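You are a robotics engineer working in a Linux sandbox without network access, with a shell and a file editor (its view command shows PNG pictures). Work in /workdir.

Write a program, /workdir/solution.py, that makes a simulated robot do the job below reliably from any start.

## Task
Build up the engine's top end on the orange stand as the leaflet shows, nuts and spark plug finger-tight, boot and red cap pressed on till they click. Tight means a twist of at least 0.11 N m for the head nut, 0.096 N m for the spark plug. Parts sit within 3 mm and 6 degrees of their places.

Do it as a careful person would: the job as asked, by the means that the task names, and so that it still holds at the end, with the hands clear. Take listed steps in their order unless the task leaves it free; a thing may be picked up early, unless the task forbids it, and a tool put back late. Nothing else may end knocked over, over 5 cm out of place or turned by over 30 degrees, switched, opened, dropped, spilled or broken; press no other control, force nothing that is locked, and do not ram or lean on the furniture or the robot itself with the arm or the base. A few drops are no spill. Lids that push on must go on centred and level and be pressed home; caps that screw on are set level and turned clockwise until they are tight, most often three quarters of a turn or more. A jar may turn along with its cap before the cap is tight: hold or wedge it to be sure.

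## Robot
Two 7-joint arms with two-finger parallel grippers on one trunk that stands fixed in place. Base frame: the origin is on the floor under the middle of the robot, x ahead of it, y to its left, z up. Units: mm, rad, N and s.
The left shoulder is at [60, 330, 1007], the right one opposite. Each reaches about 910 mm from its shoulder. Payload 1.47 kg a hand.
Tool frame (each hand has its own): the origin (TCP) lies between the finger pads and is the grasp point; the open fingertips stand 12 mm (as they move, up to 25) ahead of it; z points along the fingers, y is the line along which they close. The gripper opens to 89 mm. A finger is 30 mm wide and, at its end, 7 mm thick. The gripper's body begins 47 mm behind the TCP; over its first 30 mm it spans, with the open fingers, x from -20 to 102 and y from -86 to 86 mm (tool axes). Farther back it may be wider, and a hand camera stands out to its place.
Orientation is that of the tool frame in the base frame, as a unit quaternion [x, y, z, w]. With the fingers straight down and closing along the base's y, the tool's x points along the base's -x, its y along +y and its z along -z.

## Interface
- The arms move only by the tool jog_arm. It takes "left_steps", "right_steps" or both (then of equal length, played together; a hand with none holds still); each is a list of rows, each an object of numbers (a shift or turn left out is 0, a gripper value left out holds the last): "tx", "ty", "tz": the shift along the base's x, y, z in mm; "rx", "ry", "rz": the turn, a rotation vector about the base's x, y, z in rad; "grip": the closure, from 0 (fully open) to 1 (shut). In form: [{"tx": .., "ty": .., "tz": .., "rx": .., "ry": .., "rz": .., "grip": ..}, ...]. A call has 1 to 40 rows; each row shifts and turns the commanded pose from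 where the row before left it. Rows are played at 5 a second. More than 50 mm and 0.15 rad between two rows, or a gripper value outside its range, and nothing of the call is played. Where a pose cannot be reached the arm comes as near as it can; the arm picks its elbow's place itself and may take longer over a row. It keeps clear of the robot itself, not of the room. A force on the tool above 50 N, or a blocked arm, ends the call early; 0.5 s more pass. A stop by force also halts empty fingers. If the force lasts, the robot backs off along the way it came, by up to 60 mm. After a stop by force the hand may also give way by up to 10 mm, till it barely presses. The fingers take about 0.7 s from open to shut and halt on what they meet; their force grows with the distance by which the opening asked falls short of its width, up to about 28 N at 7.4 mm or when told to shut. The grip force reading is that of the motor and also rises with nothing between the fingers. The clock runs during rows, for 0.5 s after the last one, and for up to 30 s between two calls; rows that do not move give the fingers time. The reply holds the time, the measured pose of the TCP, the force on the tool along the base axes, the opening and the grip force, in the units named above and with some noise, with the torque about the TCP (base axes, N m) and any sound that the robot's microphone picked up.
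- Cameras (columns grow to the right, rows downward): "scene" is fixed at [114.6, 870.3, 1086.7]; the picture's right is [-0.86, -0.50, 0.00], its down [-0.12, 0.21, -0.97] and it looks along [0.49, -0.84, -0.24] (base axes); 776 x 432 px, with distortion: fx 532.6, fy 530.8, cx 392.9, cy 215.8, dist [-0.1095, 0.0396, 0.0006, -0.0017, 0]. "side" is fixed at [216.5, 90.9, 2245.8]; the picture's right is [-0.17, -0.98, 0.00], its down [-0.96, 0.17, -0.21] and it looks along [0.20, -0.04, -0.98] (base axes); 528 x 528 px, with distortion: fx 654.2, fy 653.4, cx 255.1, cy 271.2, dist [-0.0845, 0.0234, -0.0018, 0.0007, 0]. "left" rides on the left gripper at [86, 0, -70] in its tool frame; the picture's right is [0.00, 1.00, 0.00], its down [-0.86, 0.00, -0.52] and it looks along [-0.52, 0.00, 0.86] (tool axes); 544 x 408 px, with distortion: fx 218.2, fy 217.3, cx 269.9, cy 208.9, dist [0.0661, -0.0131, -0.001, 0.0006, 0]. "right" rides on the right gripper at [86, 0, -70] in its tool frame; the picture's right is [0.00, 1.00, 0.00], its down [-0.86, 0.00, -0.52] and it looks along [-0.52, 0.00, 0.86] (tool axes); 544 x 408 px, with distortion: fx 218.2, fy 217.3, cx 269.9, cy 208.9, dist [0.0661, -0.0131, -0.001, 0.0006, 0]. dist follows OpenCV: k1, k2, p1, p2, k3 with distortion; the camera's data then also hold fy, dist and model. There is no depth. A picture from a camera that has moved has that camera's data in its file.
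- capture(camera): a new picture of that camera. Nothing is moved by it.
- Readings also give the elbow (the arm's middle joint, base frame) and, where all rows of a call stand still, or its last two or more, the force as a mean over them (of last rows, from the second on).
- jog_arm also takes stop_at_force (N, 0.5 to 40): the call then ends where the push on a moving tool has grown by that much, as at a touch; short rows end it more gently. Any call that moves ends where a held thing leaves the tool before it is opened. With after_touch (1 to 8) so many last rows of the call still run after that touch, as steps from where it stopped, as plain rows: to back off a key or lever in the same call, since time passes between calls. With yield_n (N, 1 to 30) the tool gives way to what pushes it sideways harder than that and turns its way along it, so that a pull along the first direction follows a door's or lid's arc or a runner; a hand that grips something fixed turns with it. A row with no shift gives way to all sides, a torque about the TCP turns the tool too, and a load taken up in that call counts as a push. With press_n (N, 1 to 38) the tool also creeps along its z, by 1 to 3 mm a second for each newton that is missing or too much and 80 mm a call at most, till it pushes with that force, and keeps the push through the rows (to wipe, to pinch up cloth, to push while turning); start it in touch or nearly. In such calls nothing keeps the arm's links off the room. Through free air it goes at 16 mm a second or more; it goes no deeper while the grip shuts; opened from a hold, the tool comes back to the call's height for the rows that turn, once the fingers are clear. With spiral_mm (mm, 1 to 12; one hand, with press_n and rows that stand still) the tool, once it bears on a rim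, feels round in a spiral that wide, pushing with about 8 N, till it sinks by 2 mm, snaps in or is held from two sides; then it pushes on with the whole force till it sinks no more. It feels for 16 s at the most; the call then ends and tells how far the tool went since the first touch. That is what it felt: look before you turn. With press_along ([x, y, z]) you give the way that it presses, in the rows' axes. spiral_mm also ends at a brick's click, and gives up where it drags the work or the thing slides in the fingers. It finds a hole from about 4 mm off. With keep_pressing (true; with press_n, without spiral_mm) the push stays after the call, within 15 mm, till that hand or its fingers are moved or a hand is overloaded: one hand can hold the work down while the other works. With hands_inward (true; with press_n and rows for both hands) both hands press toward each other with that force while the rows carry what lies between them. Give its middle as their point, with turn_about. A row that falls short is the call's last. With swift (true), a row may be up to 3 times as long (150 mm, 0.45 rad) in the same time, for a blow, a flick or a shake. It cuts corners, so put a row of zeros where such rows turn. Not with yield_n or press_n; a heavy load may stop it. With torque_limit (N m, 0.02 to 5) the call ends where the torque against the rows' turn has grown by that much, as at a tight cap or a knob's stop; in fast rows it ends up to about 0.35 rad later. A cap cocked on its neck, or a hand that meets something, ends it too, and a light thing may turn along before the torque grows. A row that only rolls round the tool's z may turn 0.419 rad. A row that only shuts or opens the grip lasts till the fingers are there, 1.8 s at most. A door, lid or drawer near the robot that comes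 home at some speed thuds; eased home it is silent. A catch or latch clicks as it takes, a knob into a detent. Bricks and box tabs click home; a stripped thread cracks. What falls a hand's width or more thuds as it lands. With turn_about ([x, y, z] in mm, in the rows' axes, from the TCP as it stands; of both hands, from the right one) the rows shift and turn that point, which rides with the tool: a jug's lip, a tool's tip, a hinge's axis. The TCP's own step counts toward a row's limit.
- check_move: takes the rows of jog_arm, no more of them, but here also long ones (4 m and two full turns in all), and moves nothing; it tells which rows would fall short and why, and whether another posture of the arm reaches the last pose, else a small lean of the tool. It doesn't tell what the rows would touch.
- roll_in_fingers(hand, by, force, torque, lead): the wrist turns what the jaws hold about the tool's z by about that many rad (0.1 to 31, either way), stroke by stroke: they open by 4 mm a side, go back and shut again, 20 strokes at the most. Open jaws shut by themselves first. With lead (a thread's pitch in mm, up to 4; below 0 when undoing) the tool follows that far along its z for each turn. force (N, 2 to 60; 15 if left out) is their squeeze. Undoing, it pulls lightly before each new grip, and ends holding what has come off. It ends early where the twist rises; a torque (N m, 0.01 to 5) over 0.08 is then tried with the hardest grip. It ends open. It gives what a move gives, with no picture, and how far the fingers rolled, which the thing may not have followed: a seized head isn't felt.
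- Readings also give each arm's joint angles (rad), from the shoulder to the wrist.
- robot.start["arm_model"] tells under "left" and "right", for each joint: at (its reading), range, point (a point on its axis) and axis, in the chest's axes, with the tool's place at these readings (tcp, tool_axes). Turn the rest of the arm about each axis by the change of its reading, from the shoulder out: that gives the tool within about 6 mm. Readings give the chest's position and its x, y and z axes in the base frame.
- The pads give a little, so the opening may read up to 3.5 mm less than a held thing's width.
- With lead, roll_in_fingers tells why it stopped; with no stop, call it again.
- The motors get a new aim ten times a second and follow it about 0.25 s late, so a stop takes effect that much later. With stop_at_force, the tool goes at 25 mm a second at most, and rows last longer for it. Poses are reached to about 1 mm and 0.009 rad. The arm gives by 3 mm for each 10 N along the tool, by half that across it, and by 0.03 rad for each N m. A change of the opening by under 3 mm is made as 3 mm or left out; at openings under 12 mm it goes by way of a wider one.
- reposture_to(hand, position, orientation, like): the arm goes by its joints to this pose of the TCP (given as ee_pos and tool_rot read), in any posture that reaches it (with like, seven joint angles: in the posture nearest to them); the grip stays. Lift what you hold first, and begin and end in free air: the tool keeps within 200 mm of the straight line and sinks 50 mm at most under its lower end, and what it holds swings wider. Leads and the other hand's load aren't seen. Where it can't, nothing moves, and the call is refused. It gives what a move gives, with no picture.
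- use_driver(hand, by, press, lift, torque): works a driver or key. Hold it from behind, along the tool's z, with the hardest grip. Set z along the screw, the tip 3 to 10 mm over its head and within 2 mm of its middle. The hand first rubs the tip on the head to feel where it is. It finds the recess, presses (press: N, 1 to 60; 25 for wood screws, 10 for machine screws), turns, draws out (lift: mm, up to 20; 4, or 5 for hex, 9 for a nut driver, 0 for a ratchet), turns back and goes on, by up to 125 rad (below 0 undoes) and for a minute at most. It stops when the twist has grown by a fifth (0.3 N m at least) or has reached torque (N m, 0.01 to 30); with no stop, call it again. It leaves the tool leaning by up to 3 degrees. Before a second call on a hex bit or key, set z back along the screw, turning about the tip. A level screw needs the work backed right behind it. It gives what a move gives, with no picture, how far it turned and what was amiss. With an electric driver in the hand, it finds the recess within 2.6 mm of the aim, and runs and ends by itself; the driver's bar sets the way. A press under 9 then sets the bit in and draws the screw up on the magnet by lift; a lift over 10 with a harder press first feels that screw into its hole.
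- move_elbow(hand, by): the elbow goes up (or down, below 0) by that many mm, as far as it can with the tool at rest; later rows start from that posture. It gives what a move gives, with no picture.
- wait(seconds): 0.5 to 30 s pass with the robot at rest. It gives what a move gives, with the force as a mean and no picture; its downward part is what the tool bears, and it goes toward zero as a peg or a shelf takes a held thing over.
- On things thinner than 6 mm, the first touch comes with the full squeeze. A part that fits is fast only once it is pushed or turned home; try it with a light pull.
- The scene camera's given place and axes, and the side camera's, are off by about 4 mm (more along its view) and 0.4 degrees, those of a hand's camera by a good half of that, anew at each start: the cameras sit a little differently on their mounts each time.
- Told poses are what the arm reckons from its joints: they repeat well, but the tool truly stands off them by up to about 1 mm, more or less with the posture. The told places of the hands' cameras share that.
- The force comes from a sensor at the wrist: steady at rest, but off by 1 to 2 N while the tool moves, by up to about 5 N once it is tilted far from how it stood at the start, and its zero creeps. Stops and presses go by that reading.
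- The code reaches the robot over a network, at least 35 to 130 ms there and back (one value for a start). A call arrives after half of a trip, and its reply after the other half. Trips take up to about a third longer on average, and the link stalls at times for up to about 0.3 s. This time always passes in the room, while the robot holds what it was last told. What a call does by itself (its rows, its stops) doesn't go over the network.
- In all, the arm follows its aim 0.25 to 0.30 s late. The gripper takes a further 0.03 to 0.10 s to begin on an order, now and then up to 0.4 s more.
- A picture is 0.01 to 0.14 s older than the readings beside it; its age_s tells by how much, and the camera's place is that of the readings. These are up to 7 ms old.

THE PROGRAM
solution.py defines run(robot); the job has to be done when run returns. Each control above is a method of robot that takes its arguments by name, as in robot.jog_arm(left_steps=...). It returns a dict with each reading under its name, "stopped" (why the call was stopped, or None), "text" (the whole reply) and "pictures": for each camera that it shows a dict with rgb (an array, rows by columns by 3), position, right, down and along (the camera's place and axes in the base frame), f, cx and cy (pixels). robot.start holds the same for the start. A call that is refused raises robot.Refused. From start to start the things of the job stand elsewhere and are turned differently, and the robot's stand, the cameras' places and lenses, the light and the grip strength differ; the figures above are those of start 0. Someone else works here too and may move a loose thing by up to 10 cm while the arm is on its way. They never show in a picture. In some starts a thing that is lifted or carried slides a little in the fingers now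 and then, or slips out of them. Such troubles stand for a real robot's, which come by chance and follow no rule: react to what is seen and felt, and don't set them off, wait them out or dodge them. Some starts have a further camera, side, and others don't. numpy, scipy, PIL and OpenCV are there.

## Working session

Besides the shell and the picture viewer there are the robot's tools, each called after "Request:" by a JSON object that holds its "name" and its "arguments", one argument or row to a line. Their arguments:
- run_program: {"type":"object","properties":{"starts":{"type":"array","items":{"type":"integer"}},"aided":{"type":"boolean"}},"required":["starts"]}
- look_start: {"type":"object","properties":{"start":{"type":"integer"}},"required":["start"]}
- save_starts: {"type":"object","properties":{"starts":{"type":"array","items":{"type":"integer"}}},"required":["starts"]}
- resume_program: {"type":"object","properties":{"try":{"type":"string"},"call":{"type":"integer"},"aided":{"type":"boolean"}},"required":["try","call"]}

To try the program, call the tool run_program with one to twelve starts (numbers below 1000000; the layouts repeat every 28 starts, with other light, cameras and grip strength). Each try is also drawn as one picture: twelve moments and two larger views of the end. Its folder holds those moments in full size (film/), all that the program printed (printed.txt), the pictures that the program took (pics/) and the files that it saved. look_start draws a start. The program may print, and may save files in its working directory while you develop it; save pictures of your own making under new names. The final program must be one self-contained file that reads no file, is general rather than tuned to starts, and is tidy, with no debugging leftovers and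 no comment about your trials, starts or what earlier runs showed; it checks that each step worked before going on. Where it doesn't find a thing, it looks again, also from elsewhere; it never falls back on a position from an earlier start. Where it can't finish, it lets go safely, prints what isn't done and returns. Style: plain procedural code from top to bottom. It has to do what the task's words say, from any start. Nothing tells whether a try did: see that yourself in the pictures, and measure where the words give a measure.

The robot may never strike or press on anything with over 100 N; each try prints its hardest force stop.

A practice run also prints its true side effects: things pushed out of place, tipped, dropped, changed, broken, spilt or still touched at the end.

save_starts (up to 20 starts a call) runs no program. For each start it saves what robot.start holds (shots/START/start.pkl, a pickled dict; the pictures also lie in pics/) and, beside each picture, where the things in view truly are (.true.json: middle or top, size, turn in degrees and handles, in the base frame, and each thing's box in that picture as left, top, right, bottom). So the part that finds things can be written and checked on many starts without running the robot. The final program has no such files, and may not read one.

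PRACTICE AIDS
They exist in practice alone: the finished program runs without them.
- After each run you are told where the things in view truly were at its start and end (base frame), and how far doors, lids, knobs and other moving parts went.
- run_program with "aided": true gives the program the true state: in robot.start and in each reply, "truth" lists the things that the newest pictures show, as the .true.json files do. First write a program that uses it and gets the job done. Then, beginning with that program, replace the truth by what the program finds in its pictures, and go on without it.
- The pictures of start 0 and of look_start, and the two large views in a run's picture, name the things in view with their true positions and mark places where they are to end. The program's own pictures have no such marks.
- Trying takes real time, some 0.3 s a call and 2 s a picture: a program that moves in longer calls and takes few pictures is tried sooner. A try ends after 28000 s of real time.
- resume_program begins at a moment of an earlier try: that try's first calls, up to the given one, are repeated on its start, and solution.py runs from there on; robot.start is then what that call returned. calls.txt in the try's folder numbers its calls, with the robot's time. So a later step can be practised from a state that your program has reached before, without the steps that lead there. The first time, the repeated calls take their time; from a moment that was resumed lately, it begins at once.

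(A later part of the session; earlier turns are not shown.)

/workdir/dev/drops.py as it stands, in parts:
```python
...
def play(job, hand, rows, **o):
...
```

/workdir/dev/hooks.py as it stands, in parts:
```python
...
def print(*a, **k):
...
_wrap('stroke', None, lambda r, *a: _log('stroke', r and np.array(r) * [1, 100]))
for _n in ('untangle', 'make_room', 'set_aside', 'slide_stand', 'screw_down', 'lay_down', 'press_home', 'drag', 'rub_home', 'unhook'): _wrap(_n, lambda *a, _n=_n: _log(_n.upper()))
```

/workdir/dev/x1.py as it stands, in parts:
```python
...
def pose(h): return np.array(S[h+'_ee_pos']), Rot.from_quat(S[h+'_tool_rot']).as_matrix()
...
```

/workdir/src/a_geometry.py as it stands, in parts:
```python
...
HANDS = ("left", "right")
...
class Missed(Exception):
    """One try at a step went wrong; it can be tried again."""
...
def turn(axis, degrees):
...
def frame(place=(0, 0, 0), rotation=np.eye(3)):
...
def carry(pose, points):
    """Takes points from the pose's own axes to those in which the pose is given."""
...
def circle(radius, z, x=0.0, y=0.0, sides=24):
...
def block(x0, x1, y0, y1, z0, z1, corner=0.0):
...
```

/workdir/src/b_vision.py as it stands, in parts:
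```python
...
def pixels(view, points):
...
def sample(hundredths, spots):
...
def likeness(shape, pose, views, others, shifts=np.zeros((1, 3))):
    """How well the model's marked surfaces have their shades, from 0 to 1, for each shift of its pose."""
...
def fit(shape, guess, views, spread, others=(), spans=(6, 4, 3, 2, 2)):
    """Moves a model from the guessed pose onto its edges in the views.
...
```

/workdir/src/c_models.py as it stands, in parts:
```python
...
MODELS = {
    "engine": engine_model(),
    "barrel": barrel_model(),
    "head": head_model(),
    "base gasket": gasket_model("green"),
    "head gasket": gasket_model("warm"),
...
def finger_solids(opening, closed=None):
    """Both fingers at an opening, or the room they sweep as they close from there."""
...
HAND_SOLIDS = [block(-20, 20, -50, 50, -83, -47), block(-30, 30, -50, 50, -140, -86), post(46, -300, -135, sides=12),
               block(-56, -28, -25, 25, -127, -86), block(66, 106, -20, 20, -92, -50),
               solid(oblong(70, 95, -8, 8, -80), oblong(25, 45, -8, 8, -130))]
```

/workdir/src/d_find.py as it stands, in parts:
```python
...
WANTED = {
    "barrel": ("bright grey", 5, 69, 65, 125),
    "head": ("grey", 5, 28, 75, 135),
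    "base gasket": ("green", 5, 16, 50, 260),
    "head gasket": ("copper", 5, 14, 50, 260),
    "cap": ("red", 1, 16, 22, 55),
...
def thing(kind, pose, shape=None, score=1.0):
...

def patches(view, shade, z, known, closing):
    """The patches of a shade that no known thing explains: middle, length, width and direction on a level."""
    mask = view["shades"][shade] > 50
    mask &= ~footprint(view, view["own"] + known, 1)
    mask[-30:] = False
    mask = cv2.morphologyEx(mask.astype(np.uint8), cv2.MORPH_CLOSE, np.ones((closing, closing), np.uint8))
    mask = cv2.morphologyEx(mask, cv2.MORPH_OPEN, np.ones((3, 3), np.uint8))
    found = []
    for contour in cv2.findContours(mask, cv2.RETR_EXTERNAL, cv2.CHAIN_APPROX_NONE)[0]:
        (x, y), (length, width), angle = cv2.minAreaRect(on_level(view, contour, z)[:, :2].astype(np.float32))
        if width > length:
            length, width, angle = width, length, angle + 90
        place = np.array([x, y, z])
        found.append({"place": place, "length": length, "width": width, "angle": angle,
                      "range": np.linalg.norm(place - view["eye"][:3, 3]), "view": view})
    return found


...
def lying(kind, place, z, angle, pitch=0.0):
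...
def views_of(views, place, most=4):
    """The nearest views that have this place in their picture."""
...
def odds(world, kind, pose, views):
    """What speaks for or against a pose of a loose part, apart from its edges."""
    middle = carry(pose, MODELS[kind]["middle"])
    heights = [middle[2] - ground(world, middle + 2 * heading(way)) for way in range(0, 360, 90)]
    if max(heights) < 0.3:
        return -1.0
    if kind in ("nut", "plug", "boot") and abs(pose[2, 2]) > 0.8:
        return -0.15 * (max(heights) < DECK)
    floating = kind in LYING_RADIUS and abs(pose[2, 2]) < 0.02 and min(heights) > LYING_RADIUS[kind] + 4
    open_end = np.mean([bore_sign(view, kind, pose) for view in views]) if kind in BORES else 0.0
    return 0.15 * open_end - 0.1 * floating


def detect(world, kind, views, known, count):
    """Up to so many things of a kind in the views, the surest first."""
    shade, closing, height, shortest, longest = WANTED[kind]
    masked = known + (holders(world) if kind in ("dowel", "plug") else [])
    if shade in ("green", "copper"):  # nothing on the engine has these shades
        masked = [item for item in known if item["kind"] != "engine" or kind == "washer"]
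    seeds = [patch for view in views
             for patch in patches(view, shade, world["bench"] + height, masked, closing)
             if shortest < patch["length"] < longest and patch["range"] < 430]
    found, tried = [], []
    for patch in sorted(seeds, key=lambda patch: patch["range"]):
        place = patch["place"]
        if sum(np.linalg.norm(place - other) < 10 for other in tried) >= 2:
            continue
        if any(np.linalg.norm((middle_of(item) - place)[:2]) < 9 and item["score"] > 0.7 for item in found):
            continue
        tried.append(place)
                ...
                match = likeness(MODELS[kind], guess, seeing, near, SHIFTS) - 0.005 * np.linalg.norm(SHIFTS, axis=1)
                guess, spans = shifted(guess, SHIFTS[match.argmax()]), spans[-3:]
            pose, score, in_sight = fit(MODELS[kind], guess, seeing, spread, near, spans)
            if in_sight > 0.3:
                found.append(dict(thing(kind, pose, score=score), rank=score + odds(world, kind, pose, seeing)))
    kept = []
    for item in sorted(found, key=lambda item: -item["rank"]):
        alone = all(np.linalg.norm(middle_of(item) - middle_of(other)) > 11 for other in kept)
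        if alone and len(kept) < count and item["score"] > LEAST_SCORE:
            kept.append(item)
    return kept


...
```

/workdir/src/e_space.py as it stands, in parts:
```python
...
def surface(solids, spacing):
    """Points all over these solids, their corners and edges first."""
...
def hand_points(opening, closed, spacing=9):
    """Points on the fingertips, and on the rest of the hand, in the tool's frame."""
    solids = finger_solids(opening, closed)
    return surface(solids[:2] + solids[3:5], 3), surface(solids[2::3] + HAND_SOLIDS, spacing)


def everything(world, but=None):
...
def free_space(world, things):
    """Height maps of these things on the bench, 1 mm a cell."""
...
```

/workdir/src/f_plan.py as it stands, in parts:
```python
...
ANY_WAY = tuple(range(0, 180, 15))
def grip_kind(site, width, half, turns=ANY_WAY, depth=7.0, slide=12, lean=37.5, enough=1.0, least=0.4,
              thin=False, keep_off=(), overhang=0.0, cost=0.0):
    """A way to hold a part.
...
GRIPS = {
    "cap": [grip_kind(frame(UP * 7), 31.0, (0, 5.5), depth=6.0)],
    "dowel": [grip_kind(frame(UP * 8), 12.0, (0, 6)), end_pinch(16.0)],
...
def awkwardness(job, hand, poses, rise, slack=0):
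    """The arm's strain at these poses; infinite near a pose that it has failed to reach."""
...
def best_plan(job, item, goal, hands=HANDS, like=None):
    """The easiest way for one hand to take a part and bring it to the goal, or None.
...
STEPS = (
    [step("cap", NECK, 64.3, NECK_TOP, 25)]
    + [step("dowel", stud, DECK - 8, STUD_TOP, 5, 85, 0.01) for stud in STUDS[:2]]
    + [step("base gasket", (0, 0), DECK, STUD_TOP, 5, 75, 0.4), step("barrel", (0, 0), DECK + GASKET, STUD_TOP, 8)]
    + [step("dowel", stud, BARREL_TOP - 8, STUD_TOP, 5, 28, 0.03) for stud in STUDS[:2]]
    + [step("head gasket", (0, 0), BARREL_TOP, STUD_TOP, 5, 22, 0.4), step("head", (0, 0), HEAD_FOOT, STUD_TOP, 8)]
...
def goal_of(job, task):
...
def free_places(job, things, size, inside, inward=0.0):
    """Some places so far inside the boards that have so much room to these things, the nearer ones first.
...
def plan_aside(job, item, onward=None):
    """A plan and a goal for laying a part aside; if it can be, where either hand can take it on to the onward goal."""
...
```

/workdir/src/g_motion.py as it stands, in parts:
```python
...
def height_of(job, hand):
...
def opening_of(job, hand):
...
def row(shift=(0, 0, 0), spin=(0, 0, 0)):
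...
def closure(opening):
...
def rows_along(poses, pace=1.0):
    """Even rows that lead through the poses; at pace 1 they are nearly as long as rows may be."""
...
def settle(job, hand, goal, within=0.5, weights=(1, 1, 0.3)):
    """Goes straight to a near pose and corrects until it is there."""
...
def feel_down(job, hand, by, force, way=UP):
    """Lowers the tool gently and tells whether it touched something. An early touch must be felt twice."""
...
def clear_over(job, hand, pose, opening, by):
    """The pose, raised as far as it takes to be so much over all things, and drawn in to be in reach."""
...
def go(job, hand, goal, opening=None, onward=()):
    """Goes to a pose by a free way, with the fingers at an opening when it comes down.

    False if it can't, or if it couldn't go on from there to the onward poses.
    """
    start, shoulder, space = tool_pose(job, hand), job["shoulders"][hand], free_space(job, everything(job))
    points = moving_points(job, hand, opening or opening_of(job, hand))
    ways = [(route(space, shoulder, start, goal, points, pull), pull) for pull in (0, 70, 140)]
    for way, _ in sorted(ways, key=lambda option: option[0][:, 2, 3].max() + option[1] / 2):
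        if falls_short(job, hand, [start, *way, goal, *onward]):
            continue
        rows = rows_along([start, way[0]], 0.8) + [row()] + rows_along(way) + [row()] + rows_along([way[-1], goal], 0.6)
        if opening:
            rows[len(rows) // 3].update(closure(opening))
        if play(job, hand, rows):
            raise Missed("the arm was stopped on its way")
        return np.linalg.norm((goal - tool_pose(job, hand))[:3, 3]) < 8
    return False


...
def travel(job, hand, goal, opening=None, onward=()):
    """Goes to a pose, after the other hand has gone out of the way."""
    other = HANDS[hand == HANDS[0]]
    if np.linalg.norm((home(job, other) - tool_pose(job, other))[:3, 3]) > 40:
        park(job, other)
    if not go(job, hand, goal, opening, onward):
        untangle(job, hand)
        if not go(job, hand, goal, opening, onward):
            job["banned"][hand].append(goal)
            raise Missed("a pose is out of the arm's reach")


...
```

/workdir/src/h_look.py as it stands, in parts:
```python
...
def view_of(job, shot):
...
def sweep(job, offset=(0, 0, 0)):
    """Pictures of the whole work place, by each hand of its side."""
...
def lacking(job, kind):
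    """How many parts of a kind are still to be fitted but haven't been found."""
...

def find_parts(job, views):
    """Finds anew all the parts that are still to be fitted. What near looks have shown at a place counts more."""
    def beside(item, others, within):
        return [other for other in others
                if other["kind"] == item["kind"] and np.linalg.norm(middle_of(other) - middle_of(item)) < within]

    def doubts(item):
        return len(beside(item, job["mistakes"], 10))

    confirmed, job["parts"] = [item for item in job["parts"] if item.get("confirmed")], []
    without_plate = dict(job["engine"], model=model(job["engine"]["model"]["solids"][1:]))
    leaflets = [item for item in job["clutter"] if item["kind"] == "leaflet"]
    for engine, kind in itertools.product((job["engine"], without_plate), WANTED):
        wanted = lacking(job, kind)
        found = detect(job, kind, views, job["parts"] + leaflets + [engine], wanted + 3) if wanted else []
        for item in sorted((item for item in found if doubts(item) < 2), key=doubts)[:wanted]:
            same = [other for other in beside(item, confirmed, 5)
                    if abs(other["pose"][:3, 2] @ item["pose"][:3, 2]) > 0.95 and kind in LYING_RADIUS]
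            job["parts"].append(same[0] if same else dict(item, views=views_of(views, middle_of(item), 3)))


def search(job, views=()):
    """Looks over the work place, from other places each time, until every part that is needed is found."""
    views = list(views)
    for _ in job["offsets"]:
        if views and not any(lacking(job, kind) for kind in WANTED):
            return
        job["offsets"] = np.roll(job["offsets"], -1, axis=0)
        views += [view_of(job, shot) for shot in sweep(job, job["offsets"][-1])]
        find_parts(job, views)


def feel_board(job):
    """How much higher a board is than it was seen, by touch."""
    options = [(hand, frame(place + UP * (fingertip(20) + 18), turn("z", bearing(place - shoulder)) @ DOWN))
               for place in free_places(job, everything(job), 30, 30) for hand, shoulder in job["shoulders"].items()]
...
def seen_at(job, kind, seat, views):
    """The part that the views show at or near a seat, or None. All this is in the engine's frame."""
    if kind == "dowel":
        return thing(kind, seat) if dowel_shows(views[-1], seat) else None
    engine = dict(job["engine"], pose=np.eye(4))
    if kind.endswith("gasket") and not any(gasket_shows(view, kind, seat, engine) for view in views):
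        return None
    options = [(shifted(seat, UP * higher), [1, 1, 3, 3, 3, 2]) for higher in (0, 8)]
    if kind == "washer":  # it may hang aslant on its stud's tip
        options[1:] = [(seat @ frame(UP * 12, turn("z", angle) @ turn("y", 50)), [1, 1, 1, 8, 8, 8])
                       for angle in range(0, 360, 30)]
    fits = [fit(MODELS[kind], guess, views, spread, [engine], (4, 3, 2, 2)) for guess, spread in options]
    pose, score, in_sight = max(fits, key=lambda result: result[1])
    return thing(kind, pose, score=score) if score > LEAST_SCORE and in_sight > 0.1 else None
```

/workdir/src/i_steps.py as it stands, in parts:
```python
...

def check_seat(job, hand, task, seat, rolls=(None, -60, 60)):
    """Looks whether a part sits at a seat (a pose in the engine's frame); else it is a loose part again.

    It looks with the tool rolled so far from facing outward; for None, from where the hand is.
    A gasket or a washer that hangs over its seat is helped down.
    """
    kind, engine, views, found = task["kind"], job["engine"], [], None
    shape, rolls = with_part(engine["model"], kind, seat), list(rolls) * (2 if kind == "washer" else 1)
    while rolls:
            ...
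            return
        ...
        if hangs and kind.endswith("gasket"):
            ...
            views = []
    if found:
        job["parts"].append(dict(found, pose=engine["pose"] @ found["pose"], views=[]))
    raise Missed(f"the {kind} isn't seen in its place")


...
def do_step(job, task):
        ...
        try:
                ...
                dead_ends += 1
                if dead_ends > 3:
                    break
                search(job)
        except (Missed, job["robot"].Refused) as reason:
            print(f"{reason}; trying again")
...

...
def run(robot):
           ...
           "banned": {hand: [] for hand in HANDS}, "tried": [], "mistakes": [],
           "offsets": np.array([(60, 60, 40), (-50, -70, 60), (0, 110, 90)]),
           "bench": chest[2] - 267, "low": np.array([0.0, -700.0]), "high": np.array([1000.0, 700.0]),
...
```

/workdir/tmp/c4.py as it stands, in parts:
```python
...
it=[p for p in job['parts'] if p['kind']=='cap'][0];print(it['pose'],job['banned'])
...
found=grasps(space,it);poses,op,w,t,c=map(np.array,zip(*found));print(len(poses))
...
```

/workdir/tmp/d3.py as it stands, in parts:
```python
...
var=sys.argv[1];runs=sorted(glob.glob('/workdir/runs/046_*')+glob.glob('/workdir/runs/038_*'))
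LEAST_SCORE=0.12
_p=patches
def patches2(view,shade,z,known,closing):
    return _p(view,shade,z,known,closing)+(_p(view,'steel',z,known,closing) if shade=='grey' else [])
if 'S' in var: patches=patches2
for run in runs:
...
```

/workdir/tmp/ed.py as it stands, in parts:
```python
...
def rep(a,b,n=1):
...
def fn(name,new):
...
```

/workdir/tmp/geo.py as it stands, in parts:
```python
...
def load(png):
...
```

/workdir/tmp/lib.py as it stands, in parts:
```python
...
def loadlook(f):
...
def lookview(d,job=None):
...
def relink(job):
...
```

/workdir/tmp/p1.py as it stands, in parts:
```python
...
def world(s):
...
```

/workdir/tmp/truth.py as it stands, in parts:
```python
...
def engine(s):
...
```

```bash
cd /workdir/tmp; sed -i 's/^LEAST_SCORE=0.12/import lib;lib.LEAST_SCORE=0.12/; s/: patches=patches2/: lib.patches=patches2/' d3.py; export OMP_NUM_THREADS=1; (python d3.py O > o1.txt &  python d3.py S > o2.txt; wait); paste o1.txt o2.txt; cat > d4.py <<'EOF'
from lib import *
for run,place in (('046_start161',(467,317)),('046_start161',(484,239)),('046_start160',(544,266))):
    run='/workdir/runs/'+run
    W=relink(pickle.load(open(run+'/world.pkl','rb')));V=[lookview(loadlook(f),W) for f in sorted(glob.glob(run+'/look0[01]*.pkl'))[:11]]
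    vs=views_of(V,np.r_[place,757],3);pose,sc,_=fit(MODELS['dowel'],frame((*place,749)),vs,[3,3,1,.5,.5,1],(),(3,2,2));print(pose[:3,3],sc,likeness(MODELS['dowel'],pose,vs,[]))
    for v in vs:
        for r in (5.3,4.8,1.5):
            sp=pixels(v,carry(pose,circle(r,16,sides=12)))[None]
            print('  r',r,{k:round(float(sample(v['shades'][k],sp).mean()),2) for k in ('grey','black','light','bright grey')},end='')
        print()
EOF
python d4.py
```

```text
136 1s 52 52 46 (19) (17) (13) (14)	136 2s 52 52 45 (21) (20) (19) (17) (16) (16)
137 1s 50 48 48 47	137 2s 50 48 48 47 (25) (25) (23) (19) (19)
138 6s 44 44 41 38 (28) (20) (19) (17) (16)	138 10s 44 44 41 (40) 38 (28) (23) (20) (19)
139 1s 57 51 50 49 (14) (14) (13) (19) (17)	139 2s 57 51 50 49 (19) (16) (13) (19) (17)
140 1s 51 48 48 45 (31) (17)	140 2s 50 48 46 45 (33) (29) (27) (18) (17)
141 1s 56 47 46 45 (23) (19) (12)	141 3s 56 47 46 45 (23) (19) (19) (18) (18)
142 2s 49 47 46 42 (31) (25) (24) (23) (19)	142 3s 48 47 46 42 (31) (25) (24) (23) (19)
143 1s 56 51 50 43 (23) (22) (17) (12)	143 3s 58 51 49 43 (23) (23) (21) (19) (15)
144 1s 56 54 49 47 (31) (20) (17) (12) (12)	144 3s 55 54 50 47 (31) (28) (21) (20) (19)
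145 1s 61 55 55 49 (27) (24) (17) (16) (15)	145 3s 61 55 55 48 (27) (25) (24) (22) (19)
146 1s 54 51 51 46 (18) (18) (15) (14) (14)	146 2s 53 52 51 46 (31) (21) (20) (18) (15)
147 1s 58 58 56 47 (23) (13) (13) (13)	147 2s 58 58 56 47 (26) (23) (19) (18) (17)
160 1s 52 45 42 42 (28) (27) (19) (17) (13)	160 2s 53 43 42 42 (28) (27) (26) (25) (19)
161 2s 33 30 24 (14) (14) (13)	161 4s 33 30 24 (24) (15) (14) (14) (13) (15)
162 1s 56 55 55 53	162 3s 56 55 55 53 (27) (20) (20) (19) (18)
163 2s 54 53 48 48 (19) (16)	163 3s 54 53 48 48 (26) (23) (23) (22) (20)
164 1s 43 43 42 41 (19) (14) (13) (12)	164 2s 43 42 41 40 (20) (19) (17) (17) (13)
165 1s 60 57 57 56 (12)	165 1s 60 57 57 56 (29) (26) (17) (16) (12)
166 1s 54 53 53 53 (17) (17) (16) (13) (13)	166 2s 54 53 53 53 (40) (24) (21) (17) (17)
167 1s 55 52 52 48 (22) (17) (14) (13) (13)	167 2s 55 52 52 48 (25) (17) (16) (14) (14)
168 1s 53 51 45 44 (24) (23) (23) (16) (12)	168 2s 53 51 46 44 (26) (24) (23) (23) (18)
169 1s 61 55 49 46 (21) (18) (13)	169 2s 61 55 49 46 (21) (21) (20) (16) (15)
170 1s 47 43 43 42 (29) (28) (28) (18)	170 2s 47 43 43 42 (31) (28) (28) (22) (20)
171 1s 54 47 47 43 (26) (21) (21) (15) (13)	171 2s 54 47 47 44 (26) (21) (20) (15) (13)
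[467.14 316.66 748.85] 0.2126382892301588 [0.37]
  r 5.3 {'grey': 0.36, 'black': 0.0, 'light': 1.0, 'bright grey': 0.36}  r 4.8 {'grey': 0.43, 'black': 0.0, 'light': 0.99, 'bright grey': 0.43}  r 1.5 {'grey': 0.07, 'black': 0.38, 'light': 0.34, 'bright grey': 0.07}
  r 5.3 {'grey': 0.3, 'black': 0.0, 'light': 1.0, 'bright grey': 0.3}  r 4.8 {'grey': 0.38, 'black': 0.0, 'light': 1.0, 'bright grey': 0.38}  r 1.5 {'grey': 0.02, 'black': 0.44, 'light': 0.31, 'bright grey': 0.02}
  r 5.3 {'grey': 0.29, 'black': 0.0, 'light': 1.0, 'bright grey': 0.29}  r 4.8 {'grey': 0.34, 'black': 0.0, 'light': 0.96, 'bright grey': 0.34}  r 1.5 {'grey': 0.15, 'black': 0.35, 'light': 0.42, 'bright grey': 0.15}
[484.29 238.78 748.78] 0.29312611101602076 [0.66]
  r 5.3 {'grey': 0.57, 'black': 0.0, 'light': 0.98, 'bright grey': 0.57}  r 4.8 {'grey': 0.65, 'black': 0.0, 'light': 0.98, 'bright grey': 0.65}  r 1.5 {'grey': 0.19, 'black': 0.49, 'light': 0.28, 'bright grey': 0.19}
  r 5.3 {'grey': 0.7, 'black': 0.0, 'light': 0.84, 'bright grey': 0.7}  r 4.8 {'grey': 0.83, 'black': 0.0, 'light': 0.81, 'bright grey': 0.82}  r 1.5 {'grey': 0.62, 'black': 0.78, 'light': 0.15, 'bright grey': 0.22}
  r 5.3 {'grey': 0.47, 'black': 0.02, 'light': 0.55, 'bright grey': 0.46}  r 4.8 {'grey': 0.55, 'black': 0.07, 'light': 0.5, 'bright grey': 0.54}  r 1.5 {'grey': 0.16, 'black': 0.94, 'light': 0.08, 'bright grey': 0.06}
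[543.48 265.83 749.01] 0.4085801879348027 [0.7]
  r 5.3 {'grey': 0.72, 'black': 0.0, 'light': 0.82, 'bright grey': 0.72}  r 4.8 {'grey': 0.79, 'black': 0.01, 'light': 0.79, 'bright grey': 0.78}  r 1.5 {'grey': 0.43, 'black': 0.68, 'light': 0.2, 'bright grey': 0.32}
  r 5.3 {'grey': 0.64, 'black': 0.01, 'light': 0.55, 'bright grey': 0.64}  r 4.8 {'grey': 0.72, 'black': 0.07, 'light': 0.49, 'bright grey': 0.71}  r 1.5 {'grey': 0.38, 'black': 0.94, 'light': 0.08, 'bright grey': 0.06}
  r 5.3 {'grey': 0.67, 'black': 0.0, 'light': 0.78, 'bright grey': 0.67}  r 4.8 {'grey': 0.74, 'black': 0.01, 'light': 0.74, 'bright grey': 0.73}  r 1.5 {'grey': 0.59, 'black': 0.56, 'light': 0.25, 'bright grey': 0.43}
```

```bash
cd /workdir/tmp; cp -r ../src src_046; cat > e39.py <<'EOF'
from ed import *
rep('''def patches(view, shade, z, known, closing):
    """The patches of a shade that no known thing explains: middle, length, width and direction on a level."""
    mask = view["shades"][shade] > 50
''','''def patches(view, shade, z, known, closing, strength):
    """The patches of a shade that no known thing explains: middle, length, width and direction on a level."""
    mask = view["shades"][shade] > strength
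''')
rep('''def detect(world, kind, views, known, count):''','''def detect(world, kind, views, known, count, least=LEAST_SCORE):''')
rep('''    seeds = [patch for view in views
             for patch in patches(view, shade, world["bench"] + height, masked, closing)
''','''    strengths = (50, 15) if kind == "dowel" else (50,)  # its thin rim fades on bright wood
    seeds = [patch for view, strength in itertools.product(views, strengths)
             for patch in patches(view, shade, world["bench"] + height, masked, closing, strength)
''')
rep('''        if alone and len(kept) < count and item["score"] > LEAST_SCORE:''','''        if alone and len(kept) < count and item["score"] > least:''')
rep('''    if max(heights) < 0.3:
        return -1.0
''','''    rags = [item["model"]["solids"][0]["planes"] for item in world["clutter"] if item["kind"] == "rag"]
    if max(heights) < 0.3 or any((planes @ np.r_[middle, 1] < 0).all() for planes in rags):
        return -1.0
''')
rep('''def find_parts(job, views):''','''def find_parts(job, views, least=LEAST_SCORE):''')
rep('''job["parts"] + leaflets + [engine], wanted + 3) if wanted else []''','''job["parts"] + leaflets + [engine], wanted + 3, least) if wanted else []''')
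fn('search','''
def search(job, views=()):
    """Looks over the work place until every part that is needed is found.

    Each time it looks from other places and takes fainter finds too; a near look will tell which are true.
    """
    views = list(views)
    for share in (1.0, 0.8, 0.65):
        if views and not any(lacking(job, kind) for kind in WANTED):
            return
        job["offsets"] = np.roll(job["offsets"], -1, axis=0)
        views += [view_of(job, shot) for shot in sweep(job, job["offsets"][-1])]
        find_parts(job, views, share * LEAST_SCORE)
''')
rep('''(-50, -70, 60), (0, 110, 90)''','''(-50, -60, -45), (0, 110, 90)''')
rep('''                if dead_ends > 3:
                    break
''','''                if dead_ends > 3:
                    break
                job["mistakes"] += [item for item in job["parts"] if item["kind"] == task["kind"] and dead_ends == 1]
''')
rep('''    solids = finger_solids(opening, closed)
    return surface(solids[:2] + solids[3:5], 3), surface(solids[2::3] + HAND_SOLIDS, spacing)
''','''    solids = finger_solids(opening, closed)
    knuckles = [block(20, 30, -42, 42, -75, -45)] if closed < 60 else []
    return surface(solids[:2] + solids[3:5], 3), surface(solids[2::3] + knuckles + HAND_SOLIDS, spacing)
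''')
rep('''            raise Missed("the arm was stopped on its way")
''','''            job["banned"][hand].append(goal)
            raise Missed("the arm was stopped on its way")
''')
rep('''    return thing(kind, pose, score=score) if score > LEAST_SCORE and in_sight > 0.1 else None''',
'''    least = 0.33 if kind.endswith("gasket") else LEAST_SCORE
    return thing(kind, pose, score=score) if score > least and in_sight > 0.1 else None''')
rep('''    "cap": [grip_kind(frame(UP * 7), 31.0, (0, 5.5), depth=6.0)],''','''    "cap": [grip_kind(frame(UP * 7), 31.0, (0, 5.5), depth=6.0),
            grip_kind(frame(UP * 7), 31.0, (0, 5.5), (0,), 14.0, 15, cost=0.5)],''')
rep('''def check_seat(job, hand, task, seat, rolls=(None, -60, 60)):''','''def dowel_is_felt(job, seat):
    """Whether the fingers, shut round a stud just over its foot, find a dowel's width there."""
    space, grip = free_space(job, everything(job)), grip_kind(np.eye(4), 12.0, (0, 1.5), depth=3.0, lean=45, least=0.6)
    sites = [job["engine"]["pose"] @ seat @ frame(UP * 13, turn("z", angle)) for angle in ANY_WAY]
    ways = [(cost + awkwardness(job, hand, pose[None], 80)[0], hand, pose, opening)
            for site in sites for pose, opening, _, _, cost in grasps_at(space, site, UP, grip) for hand in HANDS]
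    if not ways:
        return False
    _, hand, pose, opening = min(ways, key=lambda way: way[0])
    over = clear_over(job, hand, pose, opening, 10)
    travel(job, hand, over, opening, [pose])
    settle(job, hand, frame(np.r_[pose[:2, 3], over[2, 3]], pose[:3, :3]))
    feel_down(job, hand, height_of(job, hand) - pose[2, 3], 4)
    play(job, hand, [closure(0)])
    width = opening_of(job, hand)
    play(job, hand, [closure(opening), row()] + rows_along([pose, over], 0.3))
    return 9.5 < width < 14


def check_seat(job, hand, task, seat, rolls=(None, -60, 60)):''')
rep('''    if found:
        job["parts"].append(dict(found, pose=engine["pose"] @ found["pose"], views=[]))
''','''    if kind == "dowel" and dowel_is_felt(job, seat):
        return
    if found:
        job["parts"].append(dict(found, pose=engine["pose"] @ found["pose"], views=[]))
''')
rep("'drag', 'rub_home',","'drag', 'dowel_is_felt', 'rub_home',")
EOF
python e39.py; python c4.py | grep left; sed -i 's/^_p=patches/_p=None/' d3.py; export OMP_NUM_THREADS=1; python d3.py O > o2.txt & cat > k3.py <<'EOF'
from lib import *
for run in sorted(glob.glob('/workdir/runs/046_*')+glob.glob('/workdir/runs/038_*')):
    job=relink(pickle.load(open(run+'/step00.pkl','rb')));it=[p for p in job['parts'] if p['kind']=='cap'][0];goal=goal_of(job,STEPS[0]);t=time.time()
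    def ln(p): return round(np.degrees(np.arccos(-p[2,2])))
    p=best_plan(job,it,goal);out=[run[-3:],'%.0fs'%(time.time()-t),p and '%s c%.1f %d>%d'%(p['hand'][0],p['cost'],ln(p['pose']),ln(p['release']))]
    pl=free_places(job,everything(job,it),25,30,0.4)[0];it['pose']=lying('cap',pl,pl[2],0)
    p=best_plan(job,it,goal);out+=['lying',p and '%s c%.1f %d>%d'%(p['hand'][0],p['cost'],ln(p['pose']),ln(p['release']))]
    if not p:
        p,g=plan_aside(job,it,goal);out+=['aside',g and len(g['targets'])]
    for st in (1,2,5,6):
        try: job=relink(pickle.load(open(run+'/step%02d.pkl'%st,'rb')))
        except: continue
        seat=STEPS[st]['seat']
        space, grip = free_space(job, everything(job)), grip_kind(np.eye(4), 12.0, (0, 1.5), depth=3.0, lean=45, least=0.6)
        sites = [job["engine"]["pose"] @ seat @ frame(UP * 13, turn("z", angle)) for angle in ANY_WAY]
        ways = [(cost + awkwardness(job, hand, pose[None], 80)[0], hand, pose, opening) for site in sites for pose, opening, _, _, cost in grasps_at(space, site, UP, grip) for hand in HANDS]
        w=min(ways,key=lambda w:w[0],default=None);out+=['|',w and '%.1f %d'%(w[0],ln(w[2]))]
    print(*out,flush=True)
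EOF
python k3.py; wait; paste o1.txt o2.txt
```

```text
 [  0.     0.     0.     1.  ]] {'left': [], 'right': []}
left 60.0 42 tips -11.9 body 56.3 wrist 43.2 cost 4.1 [571.84  91.54 817.25] [ 0.59 -0.63 -0.5 ]
left 67.0 210 tips -9.8 body -3.1 wrist 6.6 cost 4.1 [576.83  94.72 817.37] [ 0.44 -0.81 -0.38]
left 75.0 644 tips 1.6 body 51.9 wrist -2.3 cost 3.0 [570.8   85.26 826.32] [ 0.82 -0.51 -0.26]
left 82.0 1190 tips 4.2 body 37.9 wrist -36.0 cost 3.0 [570.17  85.64 826.17] [ 0.84 -0.52 -0.13]
left 90.0 1672 tips 4.1 body 18.7 wrist -72.1 cost 2.3 [569.96  85.77 822.96] [ 0.85 -0.53 -0.  ]
left 97.0 1087 tips 3.9 body -4.5 wrist -103.9 cost 2.7 [571.87  84.59 822.75] [ 0.84 -0.52  0.13]
left 105.0 756 tips 0.2 body -45.0 wrist -136.8 cost 3.1 [570.77  85.27 819.6 ] [ 0.82 -0.51  0.26]
136 0s l c1.2 0>0 lying l c4.7 30>60 | None | None | 1.6 0 | 1.6 0
137 0s l c1.8 5>19 lying l c3.6 23>68 | None | None | 1.6 0 | 1.7 0
138 0s l c2.2 0>30 lying l c4.4 15>75 | None | None | 2.5 8 | 1.6 0
139 0s None lying None aside 42 | None | None | 1.6 0 | 1.6 0
140 0s l c1.3 0>0 lying l c3.7 15>75 | None | None | 1.6 0 | 2.3 0
141 0s l c1.5 0>0 lying None aside 1 | None | None | 1.6 0 | 1.7 0
142 0s l c2.4 0>23 lying l c3.7 23>68 | None | None | 1.6 0 | 1.6 0
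143 0s l c1.7 6>23 lying None aside 1 | None | None | 1.6 0 | 2.3 8
144 0s l c1.6 0>0 lying l c4.1 23>68 | None | None | 1.6 0 | 1.6 0
145 0s l c1.9 8>7 lying None aside 42 | None | None | 1.7 0 | 1.6 0
146 0s l c1.6 0>32 lying None aside 1 | None | None | 1.6 0 | 1.6 0
147 0s l c1.3 0>0 lying l c3.7 15>75 | None | None | 1.6 0 | 1.9 0
160 0s l c1.3 0>0 lying l c3.6 23>68 | None | None | 1.6 0 | 2.0 0
161 0s l c2.1 0>0 lying l c3.7 15>75 | None | None | 1.6 0 | 1.9 0
162 0s l c2.5 8>14 lying None aside 1 | None | None | 1.6 0 | 1.9 0
163 0s l c1.3 0>0 lying l c3.6 23>68 | None | None | 1.6 0 | 1.8 0
164 0s l c1.2 0>0 lying l c4.7 30>60 | None | None | 1.6 0 | 1.6 0
165 0s l c1.8 5>19 lying l c3.6 23>68 | None | None | 1.6 0 | 1.7 0
166 0s l c2.1 0>26 lying None aside 1 | None | None | 2.5 8
167 0s None lying None aside 42 | None | None | 1.6 0 | 1.6 0
168 0s l c1.3 0>0 lying l c3.7 15>75 | None | None | 1.6 0 | 2.3 0
169 0s l c1.5 0>0 lying None aside 1 | None | None | 1.6 0 | 1.7 0
170 0s l c2.3 0>23 lying l c3.7 23>68
171 0s l c1.8 0>23 lying None aside 1 | None | None | 1.6 0 | 2.4 8
136 1s 52 52 46 (19) (17) (13) (14)	136 4s 52 52 46 (29) (26)
137 1s 50 48 48 47	137 2s 50 48 47 47 (25)
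138 6s 44 44 41 38 (28) (20) (19) (17) (16)	138 9s 45 44 40 38 (28) (25)
139 1s 57 51 50 49 (14) (14) (13) (19) (17)	139 2s 57 51 50 49
140 1s 51 48 48 45 (31) (17)	140 2s 51 48 48 45 (31) (27)
141 1s 56 47 46 45 (23) (19) (12)	141 2s 56 47 46 45
142 2s 49 47 46 42 (31) (25) (24) (23) (19)	142 2s 49 47 46 42 (31) (30)
143 1s 56 51 50 43 (23) (22) (17) (12)	143 1s 56 51 49 43 (25)
144 1s 56 54 49 47 (31) (20) (17) (12) (12)	144 3s 55 55 50 47 (31) (25) (25)
145 1s 61 55 55 49 (27) (24) (17) (16) (15)	145 4s 61 55 55 49 (27) (27) (25)
146 1s 54 51 51 46 (18) (18) (15) (14) (14)	146 1s 55 51 51 46
147 1s 58 58 56 47 (23) (13) (13) (13)	147 2s 59 58 56 47
160 1s 52 45 42 42 (28) (27) (19) (17) (13)	160 2s 53 45 42 42 (38) (30) (27)
161 2s 33 30 24 (14) (14) (13)	161 4s 33 31
162 1s 56 55 55 53	162 2s 56 55 55 53
163 2s 54 53 48 48 (19) (16)	163 2s 54 53 48 48 (36) (28)
164 1s 43 43 42 41 (19) (14) (13) (12)	164 2s 43 43 43 42
165 1s 60 57 57 56 (12)	165 2s 60 57 57 56 (27) (26)
166 1s 54 53 53 53 (17) (17) (16) (13) (13)	166 1s 54 53 53 53 (25) (30)
167 1s 55 52 52 48 (22) (17) (14) (13) (13)	167 2s 55 53 52 48 (27)
168 1s 53 51 45 44 (24) (23) (23) (16) (12)	168 2s 53 51 45 44 (31)
169 1s 61 55 49 46 (21) (18) (13)	169 3s 61 55 49 46 (36) (27) (29) (26)
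170 1s 47 43 43 42 (29) (28) (28) (18)	170 2s 47 43 43 42 (29) (28) (28)
171 1s 54 47 47 43 (26) (21) (21) (15) (13)	171 1s 54 48 47 43 (26)
```

```bash
cd /workdir; wc -l src/*; ls tmp | head -100; ls dev; diff -r tmp/src_046 src
```

```text
   114 src/a_geometry.py
   218 src/b_vision.py
   149 src/c_models.py
   329 src/d_find.py
   133 src/e_space.py
   406 src/f_plan.py
   160 src/g_motion.py
   297 src/h_look.py
   551 src/i_steps.py
  2357 total
a.png
args
b.png
ba.py
c1.py
c2.py
c3.py
c4.py
c5.py
c6.py
cal.pkl
crop.py
d1.py
d2.py
d3.py
d4.py
dow.pkl
e1.py
e10.py
e11.py
e12.py
e13.py
e14.py
e15.py
e16.py
e17.py
e18.py
e19.py
e2.py
e20.py
e21.py
e22.py
e23.py
e24.py
e25.py
e26.py
e27.py
e28.py
e29.py
e3.py
e30.py
e31.py
e32.py
e33.py
e34.py
e35.py
e36.py
e37.py
e38.py
e39.py
e4.py
e5.py
e6.py
e7.py
e8.py
e9.py
ed.py
f1.py
f2.py
f3.py
f4.py
g1.py
g2.py
geo.py
h.txt
h1.py
h2.py
h3.py
k1.py
k2.py
k3.py
l1.py
l2.py
lg
lib.py
m1.py
m2.py
m3.py
mkres.py
mont.py
n1.py
n2.py
n3.py
nuts.pkl
o1.txt
o2.txt
old_solution.py
p1.py
p10.py
p11.py
p12.py
p13.py
p2.py
p3.py
p4.py
p5.py
p6.py
p7.py
p8.py
p9.py
drops.py
fast.py
hooks.py
n.py
resume.py
survey.py
t_flush.py
t_plug.py
t_tip.py
upto.py
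x0.py
x1.py
diff -r tmp/src_046/d_find.py src/d_find.py
52c52
< def patches(view, shade, z, known, closing):
---
> def patches(view, shade, z, known, closing, strength):
54c54
<     mask = view["shades"][shade] > 50
---
>     mask = view["shades"][shade] > strength
205c205,206
<     if max(heights) < 0.3:
---
>     rags = [item["model"]["solids"][0]["planes"] for item in world["clutter"] if item["kind"] == "rag"]
>     if max(heights) < 0.3 or any((planes @ np.r_[middle, 1] < 0).all() for planes in rags):
214c215
< def detect(world, kind, views, known, count):
---
> def detect(world, kind, views, known, count, least=LEAST_SCORE):
220,221c221,223
<     seeds = [patch for view in views
<              for patch in patches(view, shade, world["bench"] + height, masked, closing)
---
>     strengths = (50, 15) if kind == "dowel" else (50,)  # its thin rim fades on bright wood
>     seeds = [patch for view, strength in itertools.product(views, strengths)
>              for patch in patches(view, shade, world["bench"] + height, masked, closing, strength)
247c249
<         if alone and len(kept) < count and item["score"] > LEAST_SCORE:
---
>         if alone and len(kept) < count and item["score"] > least:
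diff -r tmp/src_046/e_space.py src/e_space.py
26c26,27
<     return surface(solids[:2] + solids[3:5], 3), surface(solids[2::3] + HAND_SOLIDS, spacing)
---
>     knuckles = [block(20, 30, -42, 42, -75, -45)] if closed < 60 else []
>     return surface(solids[:2] + solids[3:5], 3), surface(solids[2::3] + knuckles + HAND_SOLIDS, spacing)
diff -r tmp/src_046/f_plan.py src/f_plan.py
30c30,31
<     "cap": [grip_kind(frame(UP * 7), 31.0, (0, 5.5), depth=6.0)],
---
>     "cap": [grip_kind(frame(UP * 7), 31.0, (0, 5.5), depth=6.0),
>             grip_kind(frame(UP * 7), 31.0, (0, 5.5), (0,), 14.0, 15, cost=0.5)],
diff -r tmp/src_046/g_motion.py src/g_motion.py
121a122
>             job["banned"][hand].append(goal)
diff -r tmp/src_046/h_look.py src/h_look.py
108c108
< def find_parts(job, views):
---
> def find_parts(job, views, least=LEAST_SCORE):
122c122
<         found = detect(job, kind, views, job["parts"] + leaflets + [engine], wanted + 3) if wanted else []
---
>         found = detect(job, kind, views, job["parts"] + leaflets + [engine], wanted + 3, least) if wanted else []
130c130,133
<     """Looks over the work place, from other places each time, until every part that is needed is found."""
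---
>     """Looks over the work place until every part that is needed is found.
> 
>     Each time it looks from other places and takes fainter finds too; a near look will tell which are true.
>     """
132c135
<     for _ in job["offsets"]:
---
>     for share in (1.0, 0.8, 0.65):
137c140
<         find_parts(job, views)
---
>         find_parts(job, views, share * LEAST_SCORE)
293c296,297
<     return thing(kind, pose, score=score) if score > LEAST_SCORE and in_sight > 0.1 else None
---
>     least = 0.33 if kind.endswith("gasket") else LEAST_SCORE
>     return thing(kind, pose, score=score) if score > least and in_sight > 0.1 else None
diff -r tmp/src_046/i_steps.py src/i_steps.py
264a265,283
> def dowel_is_felt(job, seat):
>     """Whether the fingers, shut round a stud just over its foot, find a dowel's width there."""
>     space, grip = free_space(job, everything(job)), grip_kind(np.eye(4), 12.0, (0, 1.5), depth=3.0, lean=45, least=0.6)
>     sites = [job["engine"]["pose"] @ seat @ frame(UP * 13, turn("z", angle)) for angle in ANY_WAY]
>     ways = [(cost + awkwardness(job, hand, pose[None], 80)[0], hand, pose, opening)
>             for site in sites for pose, opening, _, _, cost in grasps_at(space, site, UP, grip) for hand in HANDS]
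>     if not ways:
>         return False
>     _, hand, pose, opening = min(ways, key=lambda way: way[0])
>     over = clear_over(job, hand, pose, opening, 10)
>     travel(job, hand, over, opening, [pose])
>     settle(job, hand, frame(np.r_[pose[:2, 3], over[2, 3]], pose[:3, :3]))
>     feel_down(job, hand, height_of(job, hand) - pose[2, 3], 4)
>     play(job, hand, [closure(0)])
>     width = opening_of(job, hand)
>     play(job, hand, [closure(opening), row()] + rows_along([pose, over], 0.3))
>     return 9.5 < width < 14
> 
> 
292a312,313
>     if kind == "dowel" and dowel_is_felt(job, seat):
>         return
429a451
>                 job["mistakes"] += [item for item in job["parts"] if item["kind"] == task["kind"] and dead_ends == 1]
515c537
<            "offsets": np.array([(60, 60, 40), (-50, -70, 60), (0, 110, 90)]),
---
>            "offsets": np.array([(60, 60, 40), (-50, -60, -45), (0, 110, 90)]),
```

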